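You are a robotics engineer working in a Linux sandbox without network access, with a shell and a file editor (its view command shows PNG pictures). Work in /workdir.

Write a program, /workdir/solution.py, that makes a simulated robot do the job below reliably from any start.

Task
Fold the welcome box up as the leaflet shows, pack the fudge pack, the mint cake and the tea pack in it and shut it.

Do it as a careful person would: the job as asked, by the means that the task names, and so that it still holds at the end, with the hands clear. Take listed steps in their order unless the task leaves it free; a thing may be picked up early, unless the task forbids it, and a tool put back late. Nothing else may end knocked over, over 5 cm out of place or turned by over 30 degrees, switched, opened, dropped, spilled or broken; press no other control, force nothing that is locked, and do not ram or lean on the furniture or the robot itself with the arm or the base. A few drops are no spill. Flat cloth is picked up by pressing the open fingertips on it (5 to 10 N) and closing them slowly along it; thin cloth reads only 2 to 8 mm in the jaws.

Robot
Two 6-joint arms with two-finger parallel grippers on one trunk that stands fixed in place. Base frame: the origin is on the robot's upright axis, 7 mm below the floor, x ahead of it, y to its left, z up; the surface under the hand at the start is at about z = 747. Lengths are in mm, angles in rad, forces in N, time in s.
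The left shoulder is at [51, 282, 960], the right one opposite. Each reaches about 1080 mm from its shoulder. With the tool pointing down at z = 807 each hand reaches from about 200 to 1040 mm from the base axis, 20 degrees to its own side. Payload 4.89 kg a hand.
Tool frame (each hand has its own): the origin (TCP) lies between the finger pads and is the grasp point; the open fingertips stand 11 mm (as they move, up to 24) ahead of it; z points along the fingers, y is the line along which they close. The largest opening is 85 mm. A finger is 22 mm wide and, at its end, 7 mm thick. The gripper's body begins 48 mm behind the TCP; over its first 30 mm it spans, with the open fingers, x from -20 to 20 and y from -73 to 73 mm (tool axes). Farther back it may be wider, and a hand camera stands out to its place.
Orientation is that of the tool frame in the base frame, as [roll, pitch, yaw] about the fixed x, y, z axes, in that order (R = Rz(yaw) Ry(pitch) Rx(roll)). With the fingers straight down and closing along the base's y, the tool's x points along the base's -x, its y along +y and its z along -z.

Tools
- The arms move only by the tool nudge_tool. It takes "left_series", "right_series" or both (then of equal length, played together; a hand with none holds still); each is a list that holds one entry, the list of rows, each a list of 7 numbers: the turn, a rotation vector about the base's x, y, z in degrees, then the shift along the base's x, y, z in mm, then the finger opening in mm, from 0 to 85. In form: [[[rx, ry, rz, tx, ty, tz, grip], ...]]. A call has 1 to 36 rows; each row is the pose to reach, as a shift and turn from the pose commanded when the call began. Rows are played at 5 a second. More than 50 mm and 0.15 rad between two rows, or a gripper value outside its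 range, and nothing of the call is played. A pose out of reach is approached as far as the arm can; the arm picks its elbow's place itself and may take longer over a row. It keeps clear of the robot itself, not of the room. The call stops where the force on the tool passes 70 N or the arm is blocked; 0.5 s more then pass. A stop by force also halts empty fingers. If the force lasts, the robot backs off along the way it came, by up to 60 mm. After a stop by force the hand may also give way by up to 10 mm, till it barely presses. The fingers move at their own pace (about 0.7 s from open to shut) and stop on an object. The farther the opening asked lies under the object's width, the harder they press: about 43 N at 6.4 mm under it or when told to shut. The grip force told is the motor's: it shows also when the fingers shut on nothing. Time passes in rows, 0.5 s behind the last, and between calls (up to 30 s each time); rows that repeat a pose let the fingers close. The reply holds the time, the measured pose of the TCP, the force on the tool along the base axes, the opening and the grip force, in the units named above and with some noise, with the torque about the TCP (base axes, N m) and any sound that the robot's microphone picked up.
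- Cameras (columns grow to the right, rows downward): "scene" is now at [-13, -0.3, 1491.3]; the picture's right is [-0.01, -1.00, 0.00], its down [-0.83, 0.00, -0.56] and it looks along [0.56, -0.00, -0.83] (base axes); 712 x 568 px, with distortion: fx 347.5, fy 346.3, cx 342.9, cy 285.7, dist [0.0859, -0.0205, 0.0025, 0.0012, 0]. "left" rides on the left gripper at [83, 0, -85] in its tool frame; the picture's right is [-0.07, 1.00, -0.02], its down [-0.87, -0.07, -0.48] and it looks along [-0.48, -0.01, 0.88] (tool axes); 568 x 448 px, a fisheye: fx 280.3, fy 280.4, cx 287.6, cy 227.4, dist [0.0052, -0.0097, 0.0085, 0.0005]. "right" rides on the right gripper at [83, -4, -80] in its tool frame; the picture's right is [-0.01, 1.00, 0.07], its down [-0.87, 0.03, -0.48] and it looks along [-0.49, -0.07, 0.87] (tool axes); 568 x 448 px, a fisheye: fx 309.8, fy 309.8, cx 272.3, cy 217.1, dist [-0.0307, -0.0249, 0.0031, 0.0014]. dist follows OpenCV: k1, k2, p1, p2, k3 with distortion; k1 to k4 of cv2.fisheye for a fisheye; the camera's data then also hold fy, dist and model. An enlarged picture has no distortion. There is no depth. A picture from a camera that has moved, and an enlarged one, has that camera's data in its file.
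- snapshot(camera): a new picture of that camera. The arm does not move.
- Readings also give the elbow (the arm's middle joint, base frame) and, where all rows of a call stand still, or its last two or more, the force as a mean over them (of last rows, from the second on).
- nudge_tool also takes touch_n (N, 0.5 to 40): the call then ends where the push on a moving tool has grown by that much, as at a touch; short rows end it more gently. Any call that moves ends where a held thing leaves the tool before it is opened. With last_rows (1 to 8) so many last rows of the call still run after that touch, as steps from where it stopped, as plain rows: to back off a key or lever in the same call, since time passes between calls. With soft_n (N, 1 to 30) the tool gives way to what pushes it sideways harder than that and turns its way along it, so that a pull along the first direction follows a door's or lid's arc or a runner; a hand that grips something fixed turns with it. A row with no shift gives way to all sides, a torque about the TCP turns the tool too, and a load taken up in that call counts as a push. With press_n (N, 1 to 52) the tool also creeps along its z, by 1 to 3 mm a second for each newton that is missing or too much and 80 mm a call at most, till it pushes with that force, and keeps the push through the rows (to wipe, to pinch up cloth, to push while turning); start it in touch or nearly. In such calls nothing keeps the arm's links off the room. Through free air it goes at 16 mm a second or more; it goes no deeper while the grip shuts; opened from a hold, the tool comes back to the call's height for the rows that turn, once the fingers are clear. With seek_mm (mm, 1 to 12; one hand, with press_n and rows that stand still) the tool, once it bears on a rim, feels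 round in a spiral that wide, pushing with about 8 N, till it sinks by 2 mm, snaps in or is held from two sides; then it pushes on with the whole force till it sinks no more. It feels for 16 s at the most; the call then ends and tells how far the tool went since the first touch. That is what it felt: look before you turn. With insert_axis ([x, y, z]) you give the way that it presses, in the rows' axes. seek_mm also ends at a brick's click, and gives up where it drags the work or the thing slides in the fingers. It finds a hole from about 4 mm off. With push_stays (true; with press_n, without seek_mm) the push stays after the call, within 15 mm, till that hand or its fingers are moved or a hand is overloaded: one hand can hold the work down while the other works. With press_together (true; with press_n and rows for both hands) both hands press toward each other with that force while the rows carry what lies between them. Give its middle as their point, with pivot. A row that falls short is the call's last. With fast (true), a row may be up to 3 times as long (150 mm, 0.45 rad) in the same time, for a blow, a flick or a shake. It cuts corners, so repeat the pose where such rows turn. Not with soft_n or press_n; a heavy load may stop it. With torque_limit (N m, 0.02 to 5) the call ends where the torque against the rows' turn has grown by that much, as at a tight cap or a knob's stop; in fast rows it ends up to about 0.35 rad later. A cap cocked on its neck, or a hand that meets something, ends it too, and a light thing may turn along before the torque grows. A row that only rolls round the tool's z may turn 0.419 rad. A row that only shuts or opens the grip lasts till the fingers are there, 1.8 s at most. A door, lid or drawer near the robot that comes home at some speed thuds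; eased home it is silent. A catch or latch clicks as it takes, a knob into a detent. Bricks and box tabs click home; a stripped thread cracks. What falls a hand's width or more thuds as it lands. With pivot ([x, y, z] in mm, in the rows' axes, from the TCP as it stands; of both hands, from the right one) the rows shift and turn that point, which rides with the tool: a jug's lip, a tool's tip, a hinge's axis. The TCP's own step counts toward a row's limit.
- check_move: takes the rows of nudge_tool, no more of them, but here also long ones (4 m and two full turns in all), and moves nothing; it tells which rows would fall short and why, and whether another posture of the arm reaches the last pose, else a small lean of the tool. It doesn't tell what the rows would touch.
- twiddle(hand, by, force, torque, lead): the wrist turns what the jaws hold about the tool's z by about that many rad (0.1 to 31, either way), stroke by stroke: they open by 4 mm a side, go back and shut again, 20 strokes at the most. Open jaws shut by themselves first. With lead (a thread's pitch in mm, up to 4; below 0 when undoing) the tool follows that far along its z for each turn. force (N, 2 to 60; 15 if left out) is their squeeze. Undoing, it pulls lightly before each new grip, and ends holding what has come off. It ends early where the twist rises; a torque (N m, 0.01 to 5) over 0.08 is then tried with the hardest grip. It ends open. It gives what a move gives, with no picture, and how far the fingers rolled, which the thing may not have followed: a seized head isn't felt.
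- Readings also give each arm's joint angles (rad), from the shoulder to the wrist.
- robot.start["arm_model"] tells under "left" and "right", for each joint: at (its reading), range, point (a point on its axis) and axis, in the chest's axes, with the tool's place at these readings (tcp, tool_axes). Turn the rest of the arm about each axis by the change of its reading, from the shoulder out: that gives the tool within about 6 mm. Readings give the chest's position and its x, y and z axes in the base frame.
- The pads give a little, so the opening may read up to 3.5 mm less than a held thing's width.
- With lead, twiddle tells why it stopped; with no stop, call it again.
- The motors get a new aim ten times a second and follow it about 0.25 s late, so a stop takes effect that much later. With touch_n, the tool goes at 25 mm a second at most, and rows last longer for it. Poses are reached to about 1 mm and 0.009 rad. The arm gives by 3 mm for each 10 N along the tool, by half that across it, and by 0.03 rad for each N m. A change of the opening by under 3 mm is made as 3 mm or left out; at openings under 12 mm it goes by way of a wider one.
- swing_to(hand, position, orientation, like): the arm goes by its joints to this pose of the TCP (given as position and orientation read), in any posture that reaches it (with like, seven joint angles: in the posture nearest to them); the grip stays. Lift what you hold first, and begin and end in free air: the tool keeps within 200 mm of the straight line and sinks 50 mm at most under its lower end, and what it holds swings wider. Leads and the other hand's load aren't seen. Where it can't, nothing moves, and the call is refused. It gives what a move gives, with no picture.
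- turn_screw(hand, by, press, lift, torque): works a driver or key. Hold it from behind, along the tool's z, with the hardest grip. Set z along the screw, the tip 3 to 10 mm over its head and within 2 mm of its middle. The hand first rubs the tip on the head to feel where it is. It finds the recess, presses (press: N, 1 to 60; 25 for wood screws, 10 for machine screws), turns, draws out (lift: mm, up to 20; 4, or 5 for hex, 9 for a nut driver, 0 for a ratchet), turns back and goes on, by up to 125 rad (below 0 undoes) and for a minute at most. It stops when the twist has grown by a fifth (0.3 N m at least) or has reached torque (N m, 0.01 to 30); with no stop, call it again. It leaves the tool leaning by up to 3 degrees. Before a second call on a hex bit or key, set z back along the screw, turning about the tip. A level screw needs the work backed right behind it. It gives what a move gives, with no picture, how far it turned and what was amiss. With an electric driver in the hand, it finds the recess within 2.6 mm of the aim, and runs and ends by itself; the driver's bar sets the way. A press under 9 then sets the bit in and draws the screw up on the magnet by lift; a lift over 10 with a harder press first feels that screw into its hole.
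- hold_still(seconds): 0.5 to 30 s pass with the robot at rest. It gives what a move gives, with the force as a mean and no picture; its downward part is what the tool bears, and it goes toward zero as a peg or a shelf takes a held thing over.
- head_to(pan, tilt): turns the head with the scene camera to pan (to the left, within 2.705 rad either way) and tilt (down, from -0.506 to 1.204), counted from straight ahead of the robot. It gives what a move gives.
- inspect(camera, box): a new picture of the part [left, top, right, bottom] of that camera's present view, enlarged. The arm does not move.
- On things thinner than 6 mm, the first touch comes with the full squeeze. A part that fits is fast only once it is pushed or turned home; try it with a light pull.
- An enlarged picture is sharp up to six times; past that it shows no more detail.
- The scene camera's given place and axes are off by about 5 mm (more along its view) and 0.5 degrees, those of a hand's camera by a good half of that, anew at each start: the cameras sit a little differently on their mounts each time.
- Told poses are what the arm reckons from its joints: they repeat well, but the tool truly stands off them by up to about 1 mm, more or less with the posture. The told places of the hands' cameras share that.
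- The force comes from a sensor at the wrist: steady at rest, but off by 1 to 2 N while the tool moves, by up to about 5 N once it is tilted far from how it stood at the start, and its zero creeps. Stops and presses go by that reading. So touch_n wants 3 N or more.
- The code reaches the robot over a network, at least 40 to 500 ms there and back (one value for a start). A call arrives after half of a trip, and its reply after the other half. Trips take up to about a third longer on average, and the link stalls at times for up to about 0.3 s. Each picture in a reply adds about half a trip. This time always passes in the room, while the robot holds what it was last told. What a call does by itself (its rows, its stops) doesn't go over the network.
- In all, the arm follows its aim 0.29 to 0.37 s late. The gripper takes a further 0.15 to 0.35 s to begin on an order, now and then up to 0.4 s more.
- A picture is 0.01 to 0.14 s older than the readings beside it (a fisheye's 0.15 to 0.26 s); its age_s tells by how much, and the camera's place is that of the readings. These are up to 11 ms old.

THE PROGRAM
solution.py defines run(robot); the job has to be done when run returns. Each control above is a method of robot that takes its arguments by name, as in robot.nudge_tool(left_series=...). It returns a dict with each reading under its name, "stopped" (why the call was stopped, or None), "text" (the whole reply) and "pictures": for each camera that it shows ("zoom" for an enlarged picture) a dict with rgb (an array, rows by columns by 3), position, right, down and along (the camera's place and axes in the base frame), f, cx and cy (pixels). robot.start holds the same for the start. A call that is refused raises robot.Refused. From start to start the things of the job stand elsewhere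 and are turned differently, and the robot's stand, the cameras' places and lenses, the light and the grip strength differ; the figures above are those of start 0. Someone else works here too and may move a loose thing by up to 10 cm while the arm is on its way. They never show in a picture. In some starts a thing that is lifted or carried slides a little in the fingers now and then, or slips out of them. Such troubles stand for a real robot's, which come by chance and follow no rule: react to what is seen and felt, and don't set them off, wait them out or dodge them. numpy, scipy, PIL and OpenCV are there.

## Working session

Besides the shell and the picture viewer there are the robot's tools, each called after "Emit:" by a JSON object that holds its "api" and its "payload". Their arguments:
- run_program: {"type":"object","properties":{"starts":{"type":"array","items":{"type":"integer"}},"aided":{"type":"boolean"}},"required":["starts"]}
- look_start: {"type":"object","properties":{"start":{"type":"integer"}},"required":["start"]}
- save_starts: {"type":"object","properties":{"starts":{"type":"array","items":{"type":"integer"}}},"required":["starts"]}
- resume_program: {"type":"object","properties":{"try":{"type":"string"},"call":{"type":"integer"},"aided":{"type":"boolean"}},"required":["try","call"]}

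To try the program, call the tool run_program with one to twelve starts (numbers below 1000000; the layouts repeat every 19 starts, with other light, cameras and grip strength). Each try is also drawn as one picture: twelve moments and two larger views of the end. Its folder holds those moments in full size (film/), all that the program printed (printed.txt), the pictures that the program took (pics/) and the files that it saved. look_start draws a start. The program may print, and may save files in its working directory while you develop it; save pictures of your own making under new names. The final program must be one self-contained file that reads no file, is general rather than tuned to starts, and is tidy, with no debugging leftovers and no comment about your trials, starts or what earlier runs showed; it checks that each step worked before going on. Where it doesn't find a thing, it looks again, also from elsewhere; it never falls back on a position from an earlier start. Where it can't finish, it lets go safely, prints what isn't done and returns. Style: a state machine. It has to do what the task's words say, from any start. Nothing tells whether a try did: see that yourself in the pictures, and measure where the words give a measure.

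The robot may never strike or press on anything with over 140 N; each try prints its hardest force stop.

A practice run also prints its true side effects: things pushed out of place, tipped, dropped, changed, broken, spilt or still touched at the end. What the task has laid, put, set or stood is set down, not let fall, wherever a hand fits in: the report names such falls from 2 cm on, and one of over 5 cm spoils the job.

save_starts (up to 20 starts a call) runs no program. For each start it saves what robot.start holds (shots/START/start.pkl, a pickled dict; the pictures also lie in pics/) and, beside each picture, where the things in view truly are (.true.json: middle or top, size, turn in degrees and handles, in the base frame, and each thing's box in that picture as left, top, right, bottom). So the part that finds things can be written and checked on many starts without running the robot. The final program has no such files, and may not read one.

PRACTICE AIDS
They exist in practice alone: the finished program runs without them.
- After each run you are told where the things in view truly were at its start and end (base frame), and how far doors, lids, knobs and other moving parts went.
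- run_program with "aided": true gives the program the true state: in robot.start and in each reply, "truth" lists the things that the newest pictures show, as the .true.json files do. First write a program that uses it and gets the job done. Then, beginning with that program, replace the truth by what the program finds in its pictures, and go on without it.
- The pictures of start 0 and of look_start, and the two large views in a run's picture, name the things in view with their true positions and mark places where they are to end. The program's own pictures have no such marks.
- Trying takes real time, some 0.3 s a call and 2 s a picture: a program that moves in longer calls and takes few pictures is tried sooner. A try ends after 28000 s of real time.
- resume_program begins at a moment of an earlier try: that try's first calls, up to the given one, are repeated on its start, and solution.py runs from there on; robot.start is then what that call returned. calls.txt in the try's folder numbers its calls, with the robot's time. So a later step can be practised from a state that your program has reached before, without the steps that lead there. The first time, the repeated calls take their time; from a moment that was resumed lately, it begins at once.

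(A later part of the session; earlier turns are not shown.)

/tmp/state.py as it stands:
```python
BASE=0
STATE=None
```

```bash
cd /workdir && wc -l src/*.py dev/* && cat dev/build.sh dev/main.py dev/hooks.py
```

```text
   200 src/10_motion.py
    87 src/20_model.py
   353 src/30_sight.py
    90 src/40_site.py
   394 src/50_folding.py
   126 src/55_packing.py
   350 src/60_job.py
    11 dev/build.sh
    29 dev/common.py
    16 dev/e1.py
    10 dev/ed.py
   102 dev/hooks.py
    24 dev/kin.py
     1 dev/last.sh
    90 dev/lib0.py
     2 dev/log.sh
     2 dev/main.py
    10 dev/main_walls.py
   294 dev/old_50_job.py
    32 dev/reach.py
    28 dev/rect0.py
    30 dev/replay.py
     6 dev/show.py
    17 dev/vis.py
  2304 total
cd /workdir
python3 - "$@" <<'P' > /tmp/state.py
import sys,json,glob,base64,os,re
if len(sys.argv)>2:
    d=glob.glob(f'runs/{sys.argv[1]}')[0]
    print('BASE=%s\nSTATE=%r'%(sys.argv[2],json.load(open(d+'/states.json'))[sys.argv[2]]))
    if os.path.exists(d+'/site.npz'): print('MAPS=%r'%base64.b64encode(open(d+'/site.npz','rb').read()))
    else: print(*re.findall(r'^MAPS=.*',open(d+'/solution.py').read(),re.M))
else: print('BASE=0\nSTATE=None')
P
cat src/*.py dev/hooks.py /tmp/state.py dev/main.py > solution.py; python3 -m py_compile solution.py; date
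ORACLE=True
def main(j): j.run(STATE['state'] if STATE else 'find_blank')


# ---------------- dev hooks
import sys,json,pickle,time,base64,zlib
np.set_printoptions(precision=1,suppress=True,linewidth=200)
SH={'welcome box ':'','left ':'L','right ':'R',' wall':'','front':'F','back':'B',' ear':'e','lid wing':'wing','tuck ':''}
def short(n):
    n=n.replace('wall top','rim')
    for a,b in SH.items(): n=n.replace(a,b)
    return n
class Spy:
    def __init__(s,robot):
        s._r=robot; s.start=robot.start; s.Refused=robot.Refused; s.n=BASE; s.job=None; s.T={}; s.A={}; s.shown={}; s.take(robot.start); s.states={}; s.pics=[]; s.state=''
    def keep(s):
        j=s.job; fr=lambda f:[*map(float,f.origin),float(f.heading)]
        s.states[s.n]=dict(aim={k:v.tolist() for k,v in j.arms.aim.items()},box=j.box and fr(j.box.frame),folds=j.box and {k:float(v) for k,v in j.box.folds.items()},errors={k:v.tolist() for k,v in j.eyes.errors.items()},state=s.state,widths={k:float(v) for k,v in j.widths.items()},carrying=j.arms.carrying,site=j.site and [j.site.lead,fr(j.site.flat),fr(j.site.erect)],A=dict(s.A),T={k:v for k,v in s.T.items() if 'now' not in v})
    def take(s,r):
        out=[]
        if r.get('truth'): s.fresh=[short(o['name']) for o in r['truth']]
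        for o in r.get('truth') or []:
            n=o['name']; s.T[n]=o
            if 'now' in o:
                n=short(n); s.A[n]=o['now']
                if abs(o['now']-s.shown.get(n,0))>1.5: s.shown[n]=o['now']; out.append(f"{n}={o['now']:.0f}")
            elif n in('welcome box',*PACKS):
                t=np.array([*o['centre'],o['yaw']+90*(n[0]=='w'),o['tilt']])
                if n in s.shown and np.abs(t-s.shown[n]).max()>2: out.append(n[0]+'@%d,%d,%d,%d,t%d'%tuple(t))
                if n not in s.shown or np.abs(t-s.shown[n]).max()>2: s.shown[n]=t
        return ' '.join(sorted(out))
    def __getattr__(s,name):
        f=getattr(s._r,name)
        def call(**kw):
            s.keep(); r=f(**kw); s.n+=1; fr=sys._getframe(1)
            while fr.f_back and not isinstance(fr.f_locals.get('self'),(Job,Folding,Packing)): fr=fr.f_back
            t=''; b=s.job.box and s.job.box.frame
            if name in('nudge_tool','hold_still') and b is not None:
                old=s.job.arms.reply; s.job.arms.reply=r
                for side,h in HAND.items():
                    if h+'_series' in kw:
                        t+=' %s(%.0f,%.0f,%.1f) F(%.0f,%.0f,%.0f)'%(h[0],*b.from_base(s.job.arms.measured(side)[:3]),*(np.array(r[h+'_force'])@b.axes))+(' g%.1f/%.0f'%(r[h+'_finger_gap'],r[h+'_grip_force']) if r[h+'_finger_gap']>.5 and r[h+'_grip_force']>2 else '')
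                s.job.arms.reply=old
            extra=[l[:170] for l in r['text'].split('\n') if not re.match(r'(clock|left_|right_|chest|head|taken|(left|right) joints|[\d.]+ times)',l) and 'as was asked' not in l and l]
            print(f"{s.n} {r.get('clock',0):.0f}s {fr.f_code.co_name}{'' if name=='nudge_tool' else ' '+name[:4]}{t}",s.take(r),*extra)
            if name in('snapshot','inspect'): s.pics.append((s.n,fr.f_code.co_name,kw['camera'] if name=='snapshot' else 'zoom',r['pictures']['zoom' if name=='inspect' else kw['camera']]))
            return r
        return call
def report(j,what):
    s=j.robot; t=s.T.get('welcome box'); b=j.box
    if not t: print('#',s.n,what,b.frame.origin,'%.1f'%b.frame.heading,'a%.2f'%j.view.agreement(b) if j.view else '',*['%s%.0f'%(short(k),v) for k,v in b.folds.items() if k in('front','back','lid','flap')]); return
    e=b.frame.from_base(t['centre'])-(0,0,1.5)
    print('#',s.n,what,'err(%.1f,%.1f,%.1f) %.1f'%(*e,wrapped(t['yaw']+90-b.frame.heading)),'a%.2f'%j.view.agreement(b) if j.view else '',*['%s%.0f/%.0f'%(short(k),v,s.A.get(short(k),0)) for k,v in b.folds.items() if (k in('back','lid','flap') or 'outer' in k or 'inner' in k) and abs(v-s.A.get(short(k),0))>1.5])
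def wrap(j):
    look,sf=j.look,j.standing_fold
    def l(*a,**k):
        t=time.process_time()
        try: look(*a,**k)
        except StepFailed:
            if not ORACLE: raise
            print('# LOOK FAILED')
        report(j,'%s %.1fs'%(j.robot.state,time.process_time()-t))
        if ORACLE:
            A=j.robot.A; t=j.robot.T.get('welcome box'); f=j.box.frame
            if np.abs(f.from_base(t['centre'])[:2]).max()>3: f=Frame(*t['centre'][:2],f.origin[2],wrapped(t['yaw']+90))
            j.box=Box(f,{n:A[short(n)] if short(n) in j.robot.fresh else v for n,v in j.box.folds.items()})
        return j.box.folds
    def s(name):
        r=sf(name); print('#   ',short(name),'%.0f/%.0f'%(r,j.robot.A.get(short(name),0))); return j.robot.A.get(short(name),r) if ORACLE else r
    j.look,j.standing_fold=l,s
    def fp(view,name,box,g=find_packed):
        r=g(view,name,box); t=j.robot.T.get(name)
        if r is not None: print('#   ',name[0],r,t and box.frame.from_base(t['centre']))
        return r
    j.fill_box.__func__.__globals__['find_packed']=fp
    def sn(p,frame,lift=0.,g=Packing.seen_near):
        k,off=g(p,frame,lift); t=j.robot.T.get(k.name); print('#    seen',frame.from_base(k.frame.origin)[:2],'%.0fx%.0f off %.1f'%(k.length,k.width,off),t and frame.from_base(t['centre'])-(0,0,lift)); return k,off
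    Packing.seen_near=sn
    for n in Job.STATES:
        def f(n=n,g=getattr(j,n)):
            j.robot.state=n
            if n==STOP: raise KeyboardInterrupt
            r=g()
            if n=='find_blank': report(j,n); print('#',*j.eyes.errors.values())
            if n=='choose_site': print('# site',j.site.lead,j.site.flat.origin,j.site.flat.heading,j.site.erect.origin,j.site.erect.heading); np.savez_compressed('site.npz',*[a.astype('int16') for a in(j.site.margins,j.site.table.insets,j.site.table.clearances,j.site.table.bareness)])
            return r
        setattr(j,n,f)
STOP=None; ORACLE=False
def run(robot):
    try:
        spy=Spy(robot); job=Job(spy); spy.job=job; wrap(job)
        if STATE:
            job.arms.aim={int(k):np.array(v) for k,v in STATE['aim'].items()}; job.arms.carrying=STATE['carrying']; spy.A.update(STATE['A']); spy.shown.update(STATE['A']); spy.T=STATE['T']|spy.T
            job.box=Box(Frame(*STATE['box']),STATE['folds']); job.eyes.errors={k:np.array(v) for k,v in STATE['errors'].items()}; job.widths=STATE.get('widths',job.widths)
            if STATE['site']:
                S=job.site=Site.__new__(Site); S.lead=STATE['site'][0]; S.flat,S.erect=[Frame(*f) for f in STATE['site'][1:]]; S.table=job.eyes.table=Table.__new__(Table); S.table.height=S.flat.origin[2]
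                import io; S.margins,S.table.insets,S.table.clearances,S.table.bareness=[a.astype('float32') for a in np.load(io.BytesIO(base64.b64decode(MAPS))).values()]
            job.eyes.snapshot()
        main(job)
    except KeyboardInterrupt: pass
    except Exception:
        import traceback; print(traceback.format_exc())
    spy.keep(); json.dump(spy.states,open('states.json','w')); pickle.dump([(n,w,c,{**p,'rgb':cv2.imencode('.png',np.asarray(p['rgb']))[1]}) for n,w,c,p in spy.pics],open('views.pkl','wb'))
    print(' '*3000)
```

```bash
cd /workdir && cat src/10_motion.py src/20_model.py
```

```text
import itertools
import re
from contextlib import contextmanager

import cv2
import numpy as np
from scipy import ndimage, optimize
from scipy.spatial.transform import Rotation

# The box's own frame has u to the right, v from the front wall to the lid and
# w up from the table, with its origin under the middle of the floor.
LEFT, RIGHT = -1, 1
HAND = {LEFT: "left", RIGHT: "right"}
TOOL_DOWN = np.diag([-1.0, 1.0, -1.0])
PAD_HALF_WIDTH, PAD_THICK, FINGER_THICK = 11.0, 7.0, 15.0
MM_PER_N = 0.36

CARD = 3.0
MID = CARD / 2
HALF_U, HALF_V, WALL = 103.0, 64.0, 63.0
EAR_U, WING_U = 100.0, 92.0
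SIDE_LENGTH, LID, FLAP = 130.5, 124.5, 57.0
RIM = MID + WALL


class StepFailed(Exception):
    """A step did not come out as it should."""


def vec(*values):
    return np.array(values, float)


def cos(degrees):
    return np.cos(np.radians(degrees))


def sin(degrees):
    return np.sin(np.radians(degrees))


def turn(rotvec_degrees):
    return Rotation.from_rotvec(rotvec_degrees, degrees=True).as_matrix()


def steps(first, last, step):
    """Evenly spaced values from first to last, at most step apart."""
    return np.linspace(first, last, int(np.ceil(abs(last - first) / step)) + 1)


def tip_reach(gap):
    """How far the fingertips stand ahead of the TCP at this opening."""
    return np.sqrt(57.5 ** 2 - (gap / 2 - 5.5) ** 2) - 33.0


def tool_axes(pose):
    return turn([pose[3], pose[4], 0]) @ turn([0, 0, pose[5]]) @ TOOL_DOWN


def tcp_of(pose):
    return pose[:3] - tool_axes(pose)[:, 2] * tip_reach(pose[6])


def pose_of(tips, axes, gap):
    tilt = Rotation.align_vectors([axes[:, 2]], [[0, 0, -1]])[0]
    spun = tilt.as_matrix().T @ axes @ TOOL_DOWN
    return vec(*tips, *tilt.as_rotvec(degrees=True)[:2], np.degrees(np.arctan2(spun[1, 0], spun[0, 0])), gap)


def rest_pose(side, table):
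    return vec(420, -side * 400, table + 300, 0, 0, side * 45, 0)


class Frame:
    """A level frame on the table; with heading 0 its v axis is the base's x."""

    def __init__(self, x, y, z, heading):
        self.origin = vec(x, y, z)
        self.heading = heading
        self.axes = turn([0, 0, heading - 90])

    def to_base(self, points):
        return np.asarray(points, float) @ self.axes.T + self.origin

    def from_base(self, points):
        return (np.asarray(points, float) - self.origin) @ self.axes

    def pose(self, u, v, w, lean=0.0, pitch=0.0, spin=0.0, gap=0.0):
        """A hand pose: the wrist leans to +u by lean and to -v by pitch.

        With no spin the jaws close along u and the camera is on the -v side.
        """
        tilt = self.axes @ vec(pitch, lean, 0)
        return vec(*self.to_base([u, v, w]), tilt[0], tilt[1], self.heading + spin, gap)

    def swung(self, pose, pivot, rotvec):
        """The pose turned about a pivot; the pivot and the turn are in this frame."""
        rotation, centre = turn(self.axes @ np.asarray(rotvec, float)), self.to_base(pivot)
        return pose_of(centre + rotation @ (pose[:3] - centre), rotation @ tool_axes(pose), pose[6])


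class Arms:
    """Moves the hands through poses [fingertips x y z, tilt x y, spin, gap]."""

    def __init__(self, robot):
        self.robot = robot
        self.reply = robot.start
        self.carrying = False
        self.aim = {side: self.measured(side) for side in HAND}

    def read(self, side, what):
        return np.array(self.reply[f"{HAND[side]}_{what}"], float)

    def measured(self, side):
        axes = Rotation.from_euler("xyz", self.read(side, "orientation")).as_matrix()
        gap = float(np.clip(self.read(side, "finger_gap"), 0, 85))
        return pose_of(self.read(side, "position") + axes[:, 2] * tip_reach(gap), axes, gap)

    def move(self, side, *poses, **options):
        return self.move_both({side: list(poses)}, **options)

    def move_both(self, paths, speed=220.0, **options):
        """Plays the paths together. Returns True if a touch ended them."""
        rows, restarts = self._rows(paths, speed), 0
        while rows:
            batch = rows[:36]
            series = {f"{HAND[side]}_series": [[self._row(side, row[side]) for row in batch]] for side in paths}
            self.reply = self.robot.nudge_tool(**series, **options)
            stopped = self.reply["stopped"] or ("out of reach" in self.reply["text"] and "a pose is out of reach")
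            if not stopped:
                self.aim.update(batch[-1])
                rows = rows[36:]
                continue
            touched = "touch_n" in options and "as was asked" in stopped
            unloaded = "left the tool" in stopped and not self.carrying and restarts < 6
            told = re.search(r"row (\d+)", self.reply["text"])
            row = min(int(told.group(1)), len(batch)) if told else len(batch)
            self._take_stop(batch if touched else batch[:row], touched, keep_holding=touched or unloaded)
            if touched:
                return True
            if not unloaded:
                raise StepFailed(stopped)
            rows, restarts = rows[row - 1:], restarts + 1
        return False

    def _take_stop(self, batch, touched, keep_holding):
        """A stop relaxes both arms; one that was leaning on the work leans again."""
        before = dict(self.aim)
        for side in HAND:
            line = [before[side]] + [row[side] for row in batch if side in row]
            on_line = touched and len(line) > 1
            self.aim[side] = self._nearest(side, line) if on_line else vec(*self.measured(side)[:6], line[-1][6])
        for side in set(HAND) - set(batch[0]):
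            if keep_holding and np.linalg.norm((before[side] - self.aim[side])[:3]) > 3:
                self.move(side, before[side], speed=40)

    def shift(self, side, offset, **options):
        return self.move(side, self.shifted(side, offset), **options)

    def shifted(self, side, offset):
        return self.aim[side] + vec(*offset, 0, 0, 0, 0)

    def grip(self, side, gap):
        pose = vec(*self.aim[side][:6], gap)
        self.move(side, *[pose] * 6)
        return float(self.read(side, "finger_gap"))

    def can_reach(self, side, poses):
        rows = [self._row(side, pose) for pose in poses]
        return "every row is in reach" in self.robot.check_move(**{f"{HAND[side]}_series": [rows]})["text"]

    def wait(self, seconds):
        self.reply = self.robot.hold_still(seconds=seconds)

    def _rows(self, paths, speed):
        rows, here = [], {side: self.aim[side] for side in paths}
        for index in range(max(map(len, paths.values()))):
            there = {side: path[min(index, len(path) - 1)] for side, path in paths.items()}
            count = 1
            for side in paths:
                change = there[side] - here[side]
                angle = np.hypot(np.hypot(*change[3:5]), change[5]) + 0.4 * min(np.hypot(*change[3:5]), abs(change[5]))
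                count = max(count, int(np.ceil(max(np.linalg.norm(change[:3]) * 5 / speed, angle / 8.4))))
            for k in range(1, count + 1):
                rows.append({side: here[side] + (there[side] - here[side]) * k / count for side in paths})
            here = there
        return rows

    def _row(self, side, pose):
        start = self.aim[side]
        rotation = Rotation.from_matrix(tool_axes(pose) @ tool_axes(start).T).as_rotvec(degrees=True)
        return [float(x) for x in (*rotation, *(tcp_of(pose) - tcp_of(start)), np.clip(pose[6], 0, 85))]

    def _nearest(self, side, line):
        """The pose on the commanded line at which the hand has stopped."""
        tips, options = self.measured(side)[:3], []
        for a, b in zip(line, line[1:]):
            way = (b - a)[:3]
            options.append(a + (b - a) * np.clip((tips - a[:3]) @ way / (way @ way + 1e-9), 0, 1))
        return min(options, key=lambda pose: np.linalg.norm(pose[:3] - tips))


def box_panels():
    """The blank as name: (parent, hinge point, outward direction, outline)."""
    def oblong(u0, u1, v0, v1):
        return [(u0, v0), (u1, v0), (u1, v1), (u0, v1)]

    def mirrored(half):
        return half + [(-u, v) for u, v in half[::-1]]

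    lid_start, lid_end = HALF_V + WALL, HALF_V + WALL + LID
    flap_corner = [(67 + 20 * cos(a), lid_end + FLAP - 20 + 20 * sin(a)) for a in (0, 30, 60, 90)]
    panels = {
        "floor": (None, (0, 0), (0, 1), oblong(-HALF_U, HALF_U, -HALF_V, HALF_V)),
        "front": ("floor", (0, -HALF_V), (0, -1), mirrored([(EAR_U, -HALF_V), (EAR_U, -lid_start), (11, -lid_start), (6, -118)])),
        "back": ("floor", (0, HALF_V), (0, 1), oblong(-EAR_U, EAR_U, HALF_V, lid_start)),
        "lid": ("back", (0, lid_start), (0, 1), oblong(-WING_U, WING_U, lid_start, lid_end)),
        "flap": ("lid", (0, lid_end), (0, 1), mirrored([(87, lid_end)] + flap_corner)),
    }
    for side, hand in HAND.items():
        ear = [(EAR_U, 67.5), (159.5, 67.5), (159.5, 109), (135, 122.5), (EAR_U, 125)]
        wing = [(WING_U, 130), (103, 133), (115, 141), (128, 154), (146, 183), (146, 226), (WING_U, 246)]
        tab = [(233.5, 21), (236.5, 23), (236.5, 45), (233.5, 47), (233.5, 58), (173, 61)]
        for name, parent, hinge, outline in (
                ("front ear", "front", EAR_U, [(u, -v) for u, v in ear]),
                ("back ear", "back", EAR_U, ear),
                ("wing", "lid", WING_U, wing),
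                ("outer", "floor", HALF_U, oblong(HALF_U, 166, -65.5, 65.5)),
                ("rim", f"{hand} outer", 166, oblong(166, 173, -61, 61)),
                ("inner", f"{hand} rim", 173, tab + [(u, -v) for u, v in tab[::-1]])):
            panels[f"{hand} {name}"] = (parent, (side * hinge, 0), (side, 0), [(side * u, v) for u, v in outline])
    return panels


def border(outline, spacing=7.0):
    """Points along an outline, away from its corners, and the outward normals there."""
    corners = np.array(outline, float)
    sense = np.sign(cv2.contourArea(corners.astype(np.float32), oriented=True))
    points, normals = [], []
    for a, b in zip(corners, np.roll(corners, -1, axis=0)):
        length = np.linalg.norm(b - a)
        count = int(length / spacing - 0.3)
        points += [a + (b - a) * (k + 0.5) / count for k in range(count)]
        normals += [sense * vec(b[1] - a[1], a[0] - b[0]) / length] * count
    return np.array(points), np.array(normals)


PANELS = box_panels()
BORDERS = {name: border(panel[3]) for name, panel in PANELS.items()}


class Box:
    """Where the box stands and how far each of its creases is folded, in degrees."""

    def __init__(self, frame, folds=None):
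        self.frame = frame
        self.folds = {name: 0.0 for name in PANELS} | (folds or {})

    def folded(self, folds):
        return Box(self.frame, self.folds | folds)

    def moved(self, dx, dy, turned, dz=0.0):
        return Box(Frame(*self.frame.origin + vec(dx, dy, dz), self.frame.heading + turned), self.folds)

    def placements(self):
        """Axes and origin that take each panel from the flat drawing to the base frame."""
        placed = {None: (self.frame.axes, self.frame.to_base([0, 0, MID]))}
        for name, (parent, hinge, (out_u, out_v), _) in PANELS.items():
            axes, origin = placed[parent]
            cross = np.array([[0, 0, -out_u], [0, 0, -out_v], [out_u, out_v, 0]])
            fold = np.eye(3) + sin(self.folds[name]) * cross + (1 - cos(self.folds[name])) * cross @ cross
            placed[name] = axes @ fold, origin + axes @ (np.eye(3) - fold)[:, :2] @ hinge
        return placed

    def outlines(self):
        placed = self.placements()
        return {name: panel[3] @ placed[name][0][:, :2].T + placed[name][1] for name, panel in PANELS.items()}

    def edges(self, eye):
        """Round the face that each panel turns to the eye: rows of [point, outward, along]."""
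        placed, rows = self.placements(), []
        for name, (spots, outward) in BORDERS.items():
            axes, origin = placed[name]
            face = axes[:, 2] * MID * np.sign((eye - origin) @ axes[:, 2])
            plane = axes[:, :2].T
            rows.append(np.stack([spots @ plane + origin + face, outward @ plane, outward[:, ::-1] * (1, -1) @ plane], 1))
        return np.concatenate(rows)
```

```bash
cd /workdir && cat src/30_sight.py
```

```text
# Tints are weighted sums of the logarithms of red, green and blue.
WHITENESS, CREAMINESS = (-2.0, 2.0, 1.0), (-2.0, 3.0, 0.0)
BLUENESS, REDNESS, YELLOWNESS = (-1.0, 0.0, 1.0), (1.0, -1.0, 0.0), (0.5, 0.5, -1.0)


class View:
    """A picture and its camera; error shifts and turns the camera on its mount."""

    def __init__(self, picture, error=np.zeros(6), table=None):
        self.picture, self.table = picture, table
        self.log = np.log(cv2.GaussianBlur(np.asarray(picture["rgb"], np.float32), (0, 0), 0.8) + 10)
        self.white = self.log @ np.float32(WHITENESS)
        self.correct(error)

    def correct(self, error):
        told = np.array([self.picture[key] for key in ("right", "down", "along")], float).T
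        self.eye = np.array(self.picture["position"], float) + told @ error[:3]
        self.axes = told @ turn(error[3:])

    def pixels(self, points):
        seen = (np.asarray(points, float) - self.eye) @ self.axes
        x, y = np.moveaxis(seen[..., :2] / np.maximum(seen[..., 2:], 1.0), -1, 0)
        lens, r2 = self.picture.get("dist"), x * x + y * y + 1e-12
        if lens is not None and len(lens) == 4:
            angle = np.arctan(np.sqrt(r2))
            scale = angle * np.polyval([*lens[::-1], 1], angle ** 2) / np.sqrt(r2)
            x, y = x * scale, y * scale
        elif lens is not None:
            k1, k2, p1, p2, k3 = lens
            scale = np.polyval([k3, k2, k1, 1], np.minimum(r2, 2.5))
            x, y = x * scale + 2 * p1 * x * y + p2 * (r2 + 2 * x * x), y * scale + p1 * (r2 + 2 * y * y) + 2 * p2 * x * y
        picture = self.picture
        return np.stack([x * picture["f"] + picture["cx"], y * picture.get("fy", picture["f"]) + picture["cy"]], -1)

    def from_above(self, grid, height):
        """The log colours over a grid at this height; nan where the picture ends."""
        return sample(self.log, self.pixels(grid.points(height)), np.nan)

    def silhouette(self, box):
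        mask = np.zeros(self.white.shape, np.uint8)
        outlines = list(box.outlines().values())
        corners = np.rint(self.pixels(np.concatenate(outlines)) * 16).astype(np.int32)
        for outline in np.split(corners, np.cumsum([len(outline) for outline in outlines[:-1]])):
            cv2.fillPoly(mask, [outline], 1, shift=4)
        return mask

    def outline(self, box):
        """The box's edge points that lie on its silhouette: numbers, pixels, outward pixels per mm."""
        edges = box.edges(self.eye)
        spots = self.pixels(edges[:, 0])
        outward, along = np.moveaxis(self.pixels(edges[:, :1] + edges[:, 1:]) - spots[:, None], 1, 0)
        normals = along[:, ::-1] * (1, -1) / (np.linalg.norm(along, axis=1, keepdims=True) + 1e-9)
        scale = self.picture["f"] / np.linalg.norm(edges[:, 0] - self.eye, axis=1)
        facing = np.sum(normals * outward, axis=1) / scale
        normals *= (np.sign(facing) * scale)[:, None]
        beyond = sample(self.silhouette(box), spots[:, None] + normals[:, None] * vec(3.5, 7, 11)[:, None])
        framed = np.all((spots > 8) & (spots < np.array(self.white.shape[::-1]) - 8), axis=1)
        if self.table:
            framed &= self.table.is_bare_behind(edges[:, 0], self.eye)
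        numbers = np.flatnonzero((beyond.max(axis=1) == 0) & (np.abs(facing) > 0.15) & framed)
        return numbers, spots[numbers], normals[numbers]

    def contrast(self, spots, offsets):
        """1 where it is clearly whiter inside an edge than outside it, 0 where it is not."""
        return np.clip((sample(self.white, spots - offsets) - sample(self.white, spots + offsets)) / 0.45, 0, 1)

    def agreement(self, box, tolerance=3.0):
        """The share of the box's outline that the picture shows within this many mm."""
        numbers, spots, normals = self.outline(box)
        return float(self.contrast(spots, normals * tolerance).mean()) if len(numbers) > 30 else 0.0

    def search(self, box, reach, swing, step):
        """The best place for the box within this shift and this turn."""
        shifts = np.array([(x, y, 0) for x in steps(-reach, reach, step) for y in steps(-reach, reach, step)])
        best = (-1.0, box)
        for turned in steps(-swing, swing, step / 3):
            trial = box.moved(0, 0, turned)
            numbers, _, normals = self.outline(trial)
            spots = self.pixels(trial.edges(self.eye)[numbers[::2], 0] + shifts[:, None])
            scores = self.contrast(spots, normals[::2] * step).mean(axis=1)
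            if scores.max() > best[0]:
                best = (scores.max(), trial.moved(*shifts[scores.argmax(), :2], 0))
        return best[1]

    def edges_near(self, box, reach):
        """The pictured edges near the box's outline: numbers, pixels, outward mm per pixel."""
        numbers, spots, normals = self.outline(box)
        scale = np.linalg.norm(normals, axis=1, keepdims=True)
        offsets = np.linspace(-1, 1, 41) * np.maximum(reach * scale, 2.5)
        places = spots[:, None] + (normals / scale)[:, None] * offsets[..., None]
        pixel = (normals / scale)[:, None] * 1.2
        fall = sample(self.white, places - pixel) - sample(self.white, places + pixel)
        best = (fall * (1 - 0.3 * np.linspace(-1, 1, 41) ** 4)).argmax(axis=1)
        rows = np.flatnonzero((fall.max(axis=1) > 0.18) & (best > 0) & (best < 40))
        return numbers[rows], places[rows, best[rows]], (normals / scale ** 2)[rows]

    def cut_edge(self, box, name, angles):
        """The fold at which a standing panel's brown top edge shows against the white card."""
        def darkness(angle):
            axes, origin = box.folded({name: angle}).placements()[name]
            spots = self.pixels(top @ axes[:, :2].T + origin)
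            across = np.gradient(spots, axis=0)[:, ::-1] * (1, -1)
            across *= 3.6 * self.picture["f"] / np.linalg.norm(origin - self.eye) / np.linalg.norm(across, axis=1, keepdims=True)
            left, middle, right = (sample(blurred, spots + across * k) for k in (-1, 0, 1))
            return np.clip(np.minimum(left, right) - middle, -0.05, 0.4).mean()

        points, outward = BORDERS[name]
        top = points[outward[:, 1] * np.sign(points[:, 1]) > 0.8]
        blurred = self.log @ np.float32(BLUENESS)
        scores = np.array([darkness(angle) for angle in angles])
        near = (scores > 0.8 * scores.max()) & (np.abs(angles - angles[scores.argmax()]) < 6)
        return float(angles[near].mean()) if scores.max() > 0.06 else None

    def lid_edge(self, box):
        """The fold of a nearly shut lid, from where its lit top gives way to shaded card."""
        def fall(angle):
            axes, origin = box.folded({"lid": angle}).placements()["lid"]
            inside, outside = sample(light, self.pixels(front @ axes[:, :2].T + origin))
            return np.median(inside - outside)

        front = np.array([[(u, HALF_V + WALL + LID + by) for u in range(-84, 85, 4)] for by in (-2.5, 2.5)])
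        light, angles = self.log.mean(axis=2), steps(64, 96, 1)
        falls = np.array([fall(angle) for angle in angles])
        peaks = (falls > 0.15) & (falls == ndimage.maximum_filter1d(falls, 5))
        return float(angles[peaks.argmax()])

    def misses(self, box, found):
        numbers, places, normals = found
        return np.sum((self.pixels(box.edges(self.eye)[numbers, 0]) - places) * normals, axis=1)

    def fit(self, box, creases=()):
        """Refines the box's place and the folds of these creases."""
        def changed(x):
            return box.moved(*x[:3]).folded({name: box.folds[name] + by for name, by in zip(creases, x[3:])})

        change = np.zeros(3 + len(creases))
        for reach in (9, 6, 3.5, 2.5):
            found = self.edges_near(changed(change), reach)
            change = solve(lambda x: np.append(tamed(self.misses(changed(x), found), reach / 3), x[3:] / 8), change)
        return changed(change)


def sample(image, pixels, outside=0.0):
    pixels = np.asarray(pixels, np.float32)
    rows = pixels.reshape(-1, pixels.shape[-2], 2)
    values = cv2.remap(image, rows, None, cv2.INTER_LINEAR, borderValue=[outside] * 3)
    return values.reshape(pixels.shape[:-1] + image.shape[2:])


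def tamed(misses, scale):
    """Residuals in which outliers count for little."""
    return np.sign(misses) * scale * np.sqrt(np.log1p((misses / scale) ** 2))


def solve(residuals, guess):
    def jacobian(x):
        here = residuals(x)
        return np.stack([(residuals(x + nudge) - here) / 0.01 for nudge in np.eye(len(x)) * 0.01], 1)

    return optimize.least_squares(residuals, guess, jacobian, ftol=1e-4, max_nfev=12).x


class Grid:
    """Square cells on a level plane; rows run along x and columns along y."""

    def __init__(self, low, high, cell):
        self.low, self.cell = np.array(low, float), cell
        self.shape = tuple(int(size) for size in (np.array(high) - self.low) / cell)

    def points(self, height):
        return np.dstack([np.moveaxis(np.indices(self.shape), 0, -1) * self.cell + self.low, np.full(self.shape, height)])

    def pixels(self, points):
        return ((np.asarray(points)[..., :2] - self.low) / self.cell)[..., ::-1]

    def morph(self, image, operation, across):
        size = 2 * int(across / self.cell / 2) + 1
        return cv2.morphologyEx(image.astype(np.float32), operation, cv2.getStructuringElement(cv2.MORPH_ELLIPSE, (size, size)))

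    def covered(self, outlines):
        mask = np.zeros(self.shape, np.uint8)
        for outline in outlines:
            cv2.fillPoly(mask, [np.rint(self.pixels(outline)).astype(np.int32)], 1)
        return mask > 0

    def depth(self, mask):
        """How far each cell lies inside the mask; negative outside it."""
        return (self.cell * (ndimage.distance_transform_edt(mask) - ndimage.distance_transform_edt(~mask))).astype(np.float32)


TABLE_GRID = Grid((130, -760), (1350, 760), 4.0)


class Table:
    """The table top as seen round the flat blank: where it ends and what stands on it."""

    def __init__(self, view, box, packs):
        grid = TABLE_GRID
        colours = cv2.GaussianBlur(view.from_above(grid, box.frame.origin[2]), (3, 3), 2)
        from_blank = -grid.depth(grid.covered(box.outlines().values()))
        colours -= np.nanmedian(colours[(from_blank > 20) & (from_blank < 120)], axis=0)
        light = colours.mean(axis=2)
        hues = colours - light[..., None]
        oddness = np.linalg.norm(hues, axis=2) / np.linalg.norm(np.nanmedian(hues[from_blank < -10], axis=0))
        loose = (from_blank < 12) | (grid.depth(grid.covered([pack.outline() for pack in packs])) > -35)
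        even = grid.morph(light, cv2.MORPH_GRADIENT, 8) < 0.16
        patches, count = ndimage.label(grid.morph(even & (oddness < 0.7) & (light > -1.1) & ~loose, cv2.MORPH_OPEN, 44))
        wooden = [number for number in range(1, count + 1)
                  if np.median(oddness[patches == number]) < 0.3 and np.median(light[patches == number]) > -0.55]
        hull = cv2.convexHull(cv2.findNonZero(np.uint8(np.isin(patches, wooden))))
        self.insets = grid.depth(cv2.fillConvexPoly(np.zeros(grid.shape, np.uint8), hull, 1) > 0) + 8
        standing = grid.morph((oddness > 0.6 - 0.5 * np.minimum(light, 0)) & ~loose, cv2.MORPH_OPEN, 16) > 0
        ahead = grid.points(0)[..., 0]
        standing = (standing & (self.insets > 45)) | (ahead > 1300)
        self.height, self.clearances = box.frame.origin[2], -grid.depth(standing)
        self.bareness = -grid.depth(np.maximum.accumulate(standing & (ahead > box.frame.origin[0] + 200), axis=0))

    def inset(self, points):
        """How far the points lie inside the table's edge."""
        return sample(self.insets, TABLE_GRID.pixels(points), -200.0)

    def clearance(self, points):
        """How far the points are from the things that stand on the table."""
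        return sample(self.clearances, TABLE_GRID.pixels(points), 200.0)

    def is_bare_behind(self, points, eye):
        """False for points that the eye sees against the leaflet or another standing thing."""
        behind = eye + (points - eye) * (eye[2] - self.height) / np.maximum(eye[2] - points[:, 2:], 1)
        return sample(self.bareness, TABLE_GRID.pixels(behind)) > 8


# name: (usual length, width and height; tint against wood; tint against card)
PACKS = {
    "fudge pack": ((99, 48, 22), CREAMINESS, YELLOWNESS),
    "mint cake": ((100, 45, 16), BLUENESS, BLUENESS),
    "tea pack": ((70, 52, 23), REDNESS, REDNESS),
}
MIDDLE_PACK = "tea pack"


class Pack:
    """A pack that lies with its length along the v axis of its frame."""

    def __init__(self, name, frame, length, width):
        self.name, self.frame, self.length, self.width = name, frame, length, width

    def outline(self):
        return self.frame.to_base([(u * self.width / 2, v * self.length / 2, 0) for u, v in ((-1, -1), (1, -1), (1, 1), (-1, 1))])


def colour_name(colour):
    if colour @ BLUENESS > 0.22:
        return "mint cake"
    return "tea pack" if colour @ REDNESS > 0.36 else "fudge pack"


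def find_pack(view, name, grid, box, lift=0.0):
    """The best match for a pack that lies level, this high over the table, outside the box."""
    (length, width, height), weights, _ = PACKS[name]
    ground, masks = box.frame.origin[2], []
    for level in ground + lift + vec(3, height):
        colours = view.from_above(grid, level)
        tint, white = colours @ np.float32(weights), colours @ np.float32(WHITENESS)
        card = grid.morph(sample(view.silhouette(box), view.pixels(grid.points(level))), cv2.MORPH_DILATE, 10) > 0
        blue = grid.morph(colours @ BLUENESS > 0.22, cv2.MORPH_DILATE, 8) > 0
        if weights == CREAMINESS:
            tint[card | blue] = np.nan
        elif weights == BLUENESS:
            tint = np.maximum(tint, 0)
        tint = grid.morph(np.nan_to_num(tint, nan=np.nanmedian(tint)), cv2.MORPH_CLOSE, 26 if weights == REDNESS else 14)
        excess = grid.morph(tint, cv2.MORPH_TOPHAT, 90)
        tinted = excess > np.maximum(0.22, 0.38 * grid.morph(excess, cv2.MORPH_DILATE, 30))
        glaring = (white > np.nanmedian(white[~card]) + 1.0) & ~card
        masks.append(ndimage.binary_fill_holes(grid.morph(tinted | glaring, cv2.MORPH_CLOSE, 5)))
    parts, count = ndimage.label(grid.morph(masks[0] & masks[1], cv2.MORPH_OPEN, 12))
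    best = (22.0, None)
    for number in range(1, count + 1):
        part = parts == number
        (column, row), size, angle = cv2.minAreaRect(cv2.findNonZero(np.uint8(part)))
        middle, (short, long) = grid.low + vec(row, column) * grid.cell, (np.sort(size) + 0.5) * grid.cell
        misfit = np.hypot(long - length, short - width) + 60 * max(0, 0.88 - part.sum() * grid.cell ** 2 / (short * long))
        on_table = view.table is None or view.table.inset([middle])[0] > -25
        if misfit < best[0] and on_table and colour_name(np.nanmean(colours[part], axis=0)) == name:
            heading = (-angle + (90 if size[0] > size[1] else 0) + 90) % 180 - 90
            best = (misfit, Pack(name, Frame(*middle, ground, heading), long, short))
    return best[1]


def find_packed(view, name, box):
    """From which u to which u a pack shows in the open box; None if it is not there."""
    (_, _, height), _, weights = PACKS[name]
    frame, grid = box.frame, Grid((-95, -62), (95, 62), 1.0)
    eye, mask = frame.from_base(view.eye), True
    card = np.median(sample(view.log, view.pixels(frame.to_base([(u, HALF_V, 56) for u in range(-85, 86, 5)]))), axis=0)
    for level in (CARD + height / 2, CARD + height):
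        spots = grid.points(level)
        u, v, _ = np.moveaxis(spots + (eye - spots) * (RIM - level) / (eye[2] - level), -1, 0)
        colours = sample(view.log, view.pixels(frame.to_base(spots))) - card
        tinted = (colours @ weights > (0.095 if weights == YELLOWNESS else 0.3)) & ((colours @ REDNESS > 0.4) == (weights == REDNESS))
        tinted = grid.morph(grid.morph(tinted & (np.abs(u) < 93) & (np.abs(v) < 59), cv2.MORPH_OPEN, 2), cv2.MORPH_CLOSE, 16)
        mask = mask & ndimage.binary_fill_holes(tinted)
    parts, count = ndimage.label(grid.morph(mask, cv2.MORPH_OPEN, 10))
    cells = max((np.argwhere(parts == number) for number in range(1, count + 1)), key=len, default=())
    return np.percentile(cells[:, 0], (0.5, 99.5)) + grid.low[0] if len(cells) > 700 else None


class Eyes:
    """Takes pictures and keeps what is known about how the cameras sit."""

    def __init__(self, robot):
        self.robot = robot
        self.errors = {camera: np.zeros(6) for camera in ("scene", "left", "right")}
        self.wide = self.table = None

    def snapshot(self, camera="scene"):
        view = View(self.robot.snapshot(camera=camera)["pictures"][camera], self.errors[camera], self.table)
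        if camera == "scene":
            self.wide = view
        return view

    def close_up(self, boxes):
        """An enlarged picture that holds all of these boxes."""
        spots = self.wide.pixels(np.concatenate([outline for box in boxes for outline in box.outlines().values()]))
        size = np.array(self.wide.white.shape[::-1])
        half = size * min(((np.ptp(spots, axis=0) / 2 + 14) / size).max(), 0.5)
        middle = np.clip((spots.min(axis=0) + spots.max(axis=0)) / 2, half, size - half)
        reply = self.robot.inspect(camera="scene", box=[int(edge) for edge in (*middle - half, *middle + half)])
        return View(reply["pictures"]["zoom"], self.errors["scene"], self.table)

    def calibrate(self, views, blank):
        """Finds the blank's place and the cameras' errors that fit all (camera, view) pairs."""
        spread = np.concatenate([np.repeat((6.0, 0.5) if camera == "scene" else (3.0, 0.3), 3) for camera in self.errors])

        def applied(x):
            self.errors = dict(zip(self.errors, (x[3:] * spread).reshape(-1, 6)))
            for camera, view in views:
                view.correct(self.errors[camera])
            return blank.moved(*x[:3])

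        def residuals(x):
            box = applied(x)
            misses = np.concatenate([view.misses(box, edges) for (_, view), edges in zip(views, found)])
            return np.append(tamed(misses, reach / 3) / 2.5, x[3:])

        change = np.zeros(3 + len(spread))
        applied(change)
        found = [view.edges_near(view.fit(view.search(blank, 24, 3, 6)), 6) for _, view in views]
        for reach in (30, 5, 3, 2):
            change = solve(residuals, change)
            found = [view.edges_near(applied(change), min(reach, 5)) for _, view in views]
        return applied(change)
```

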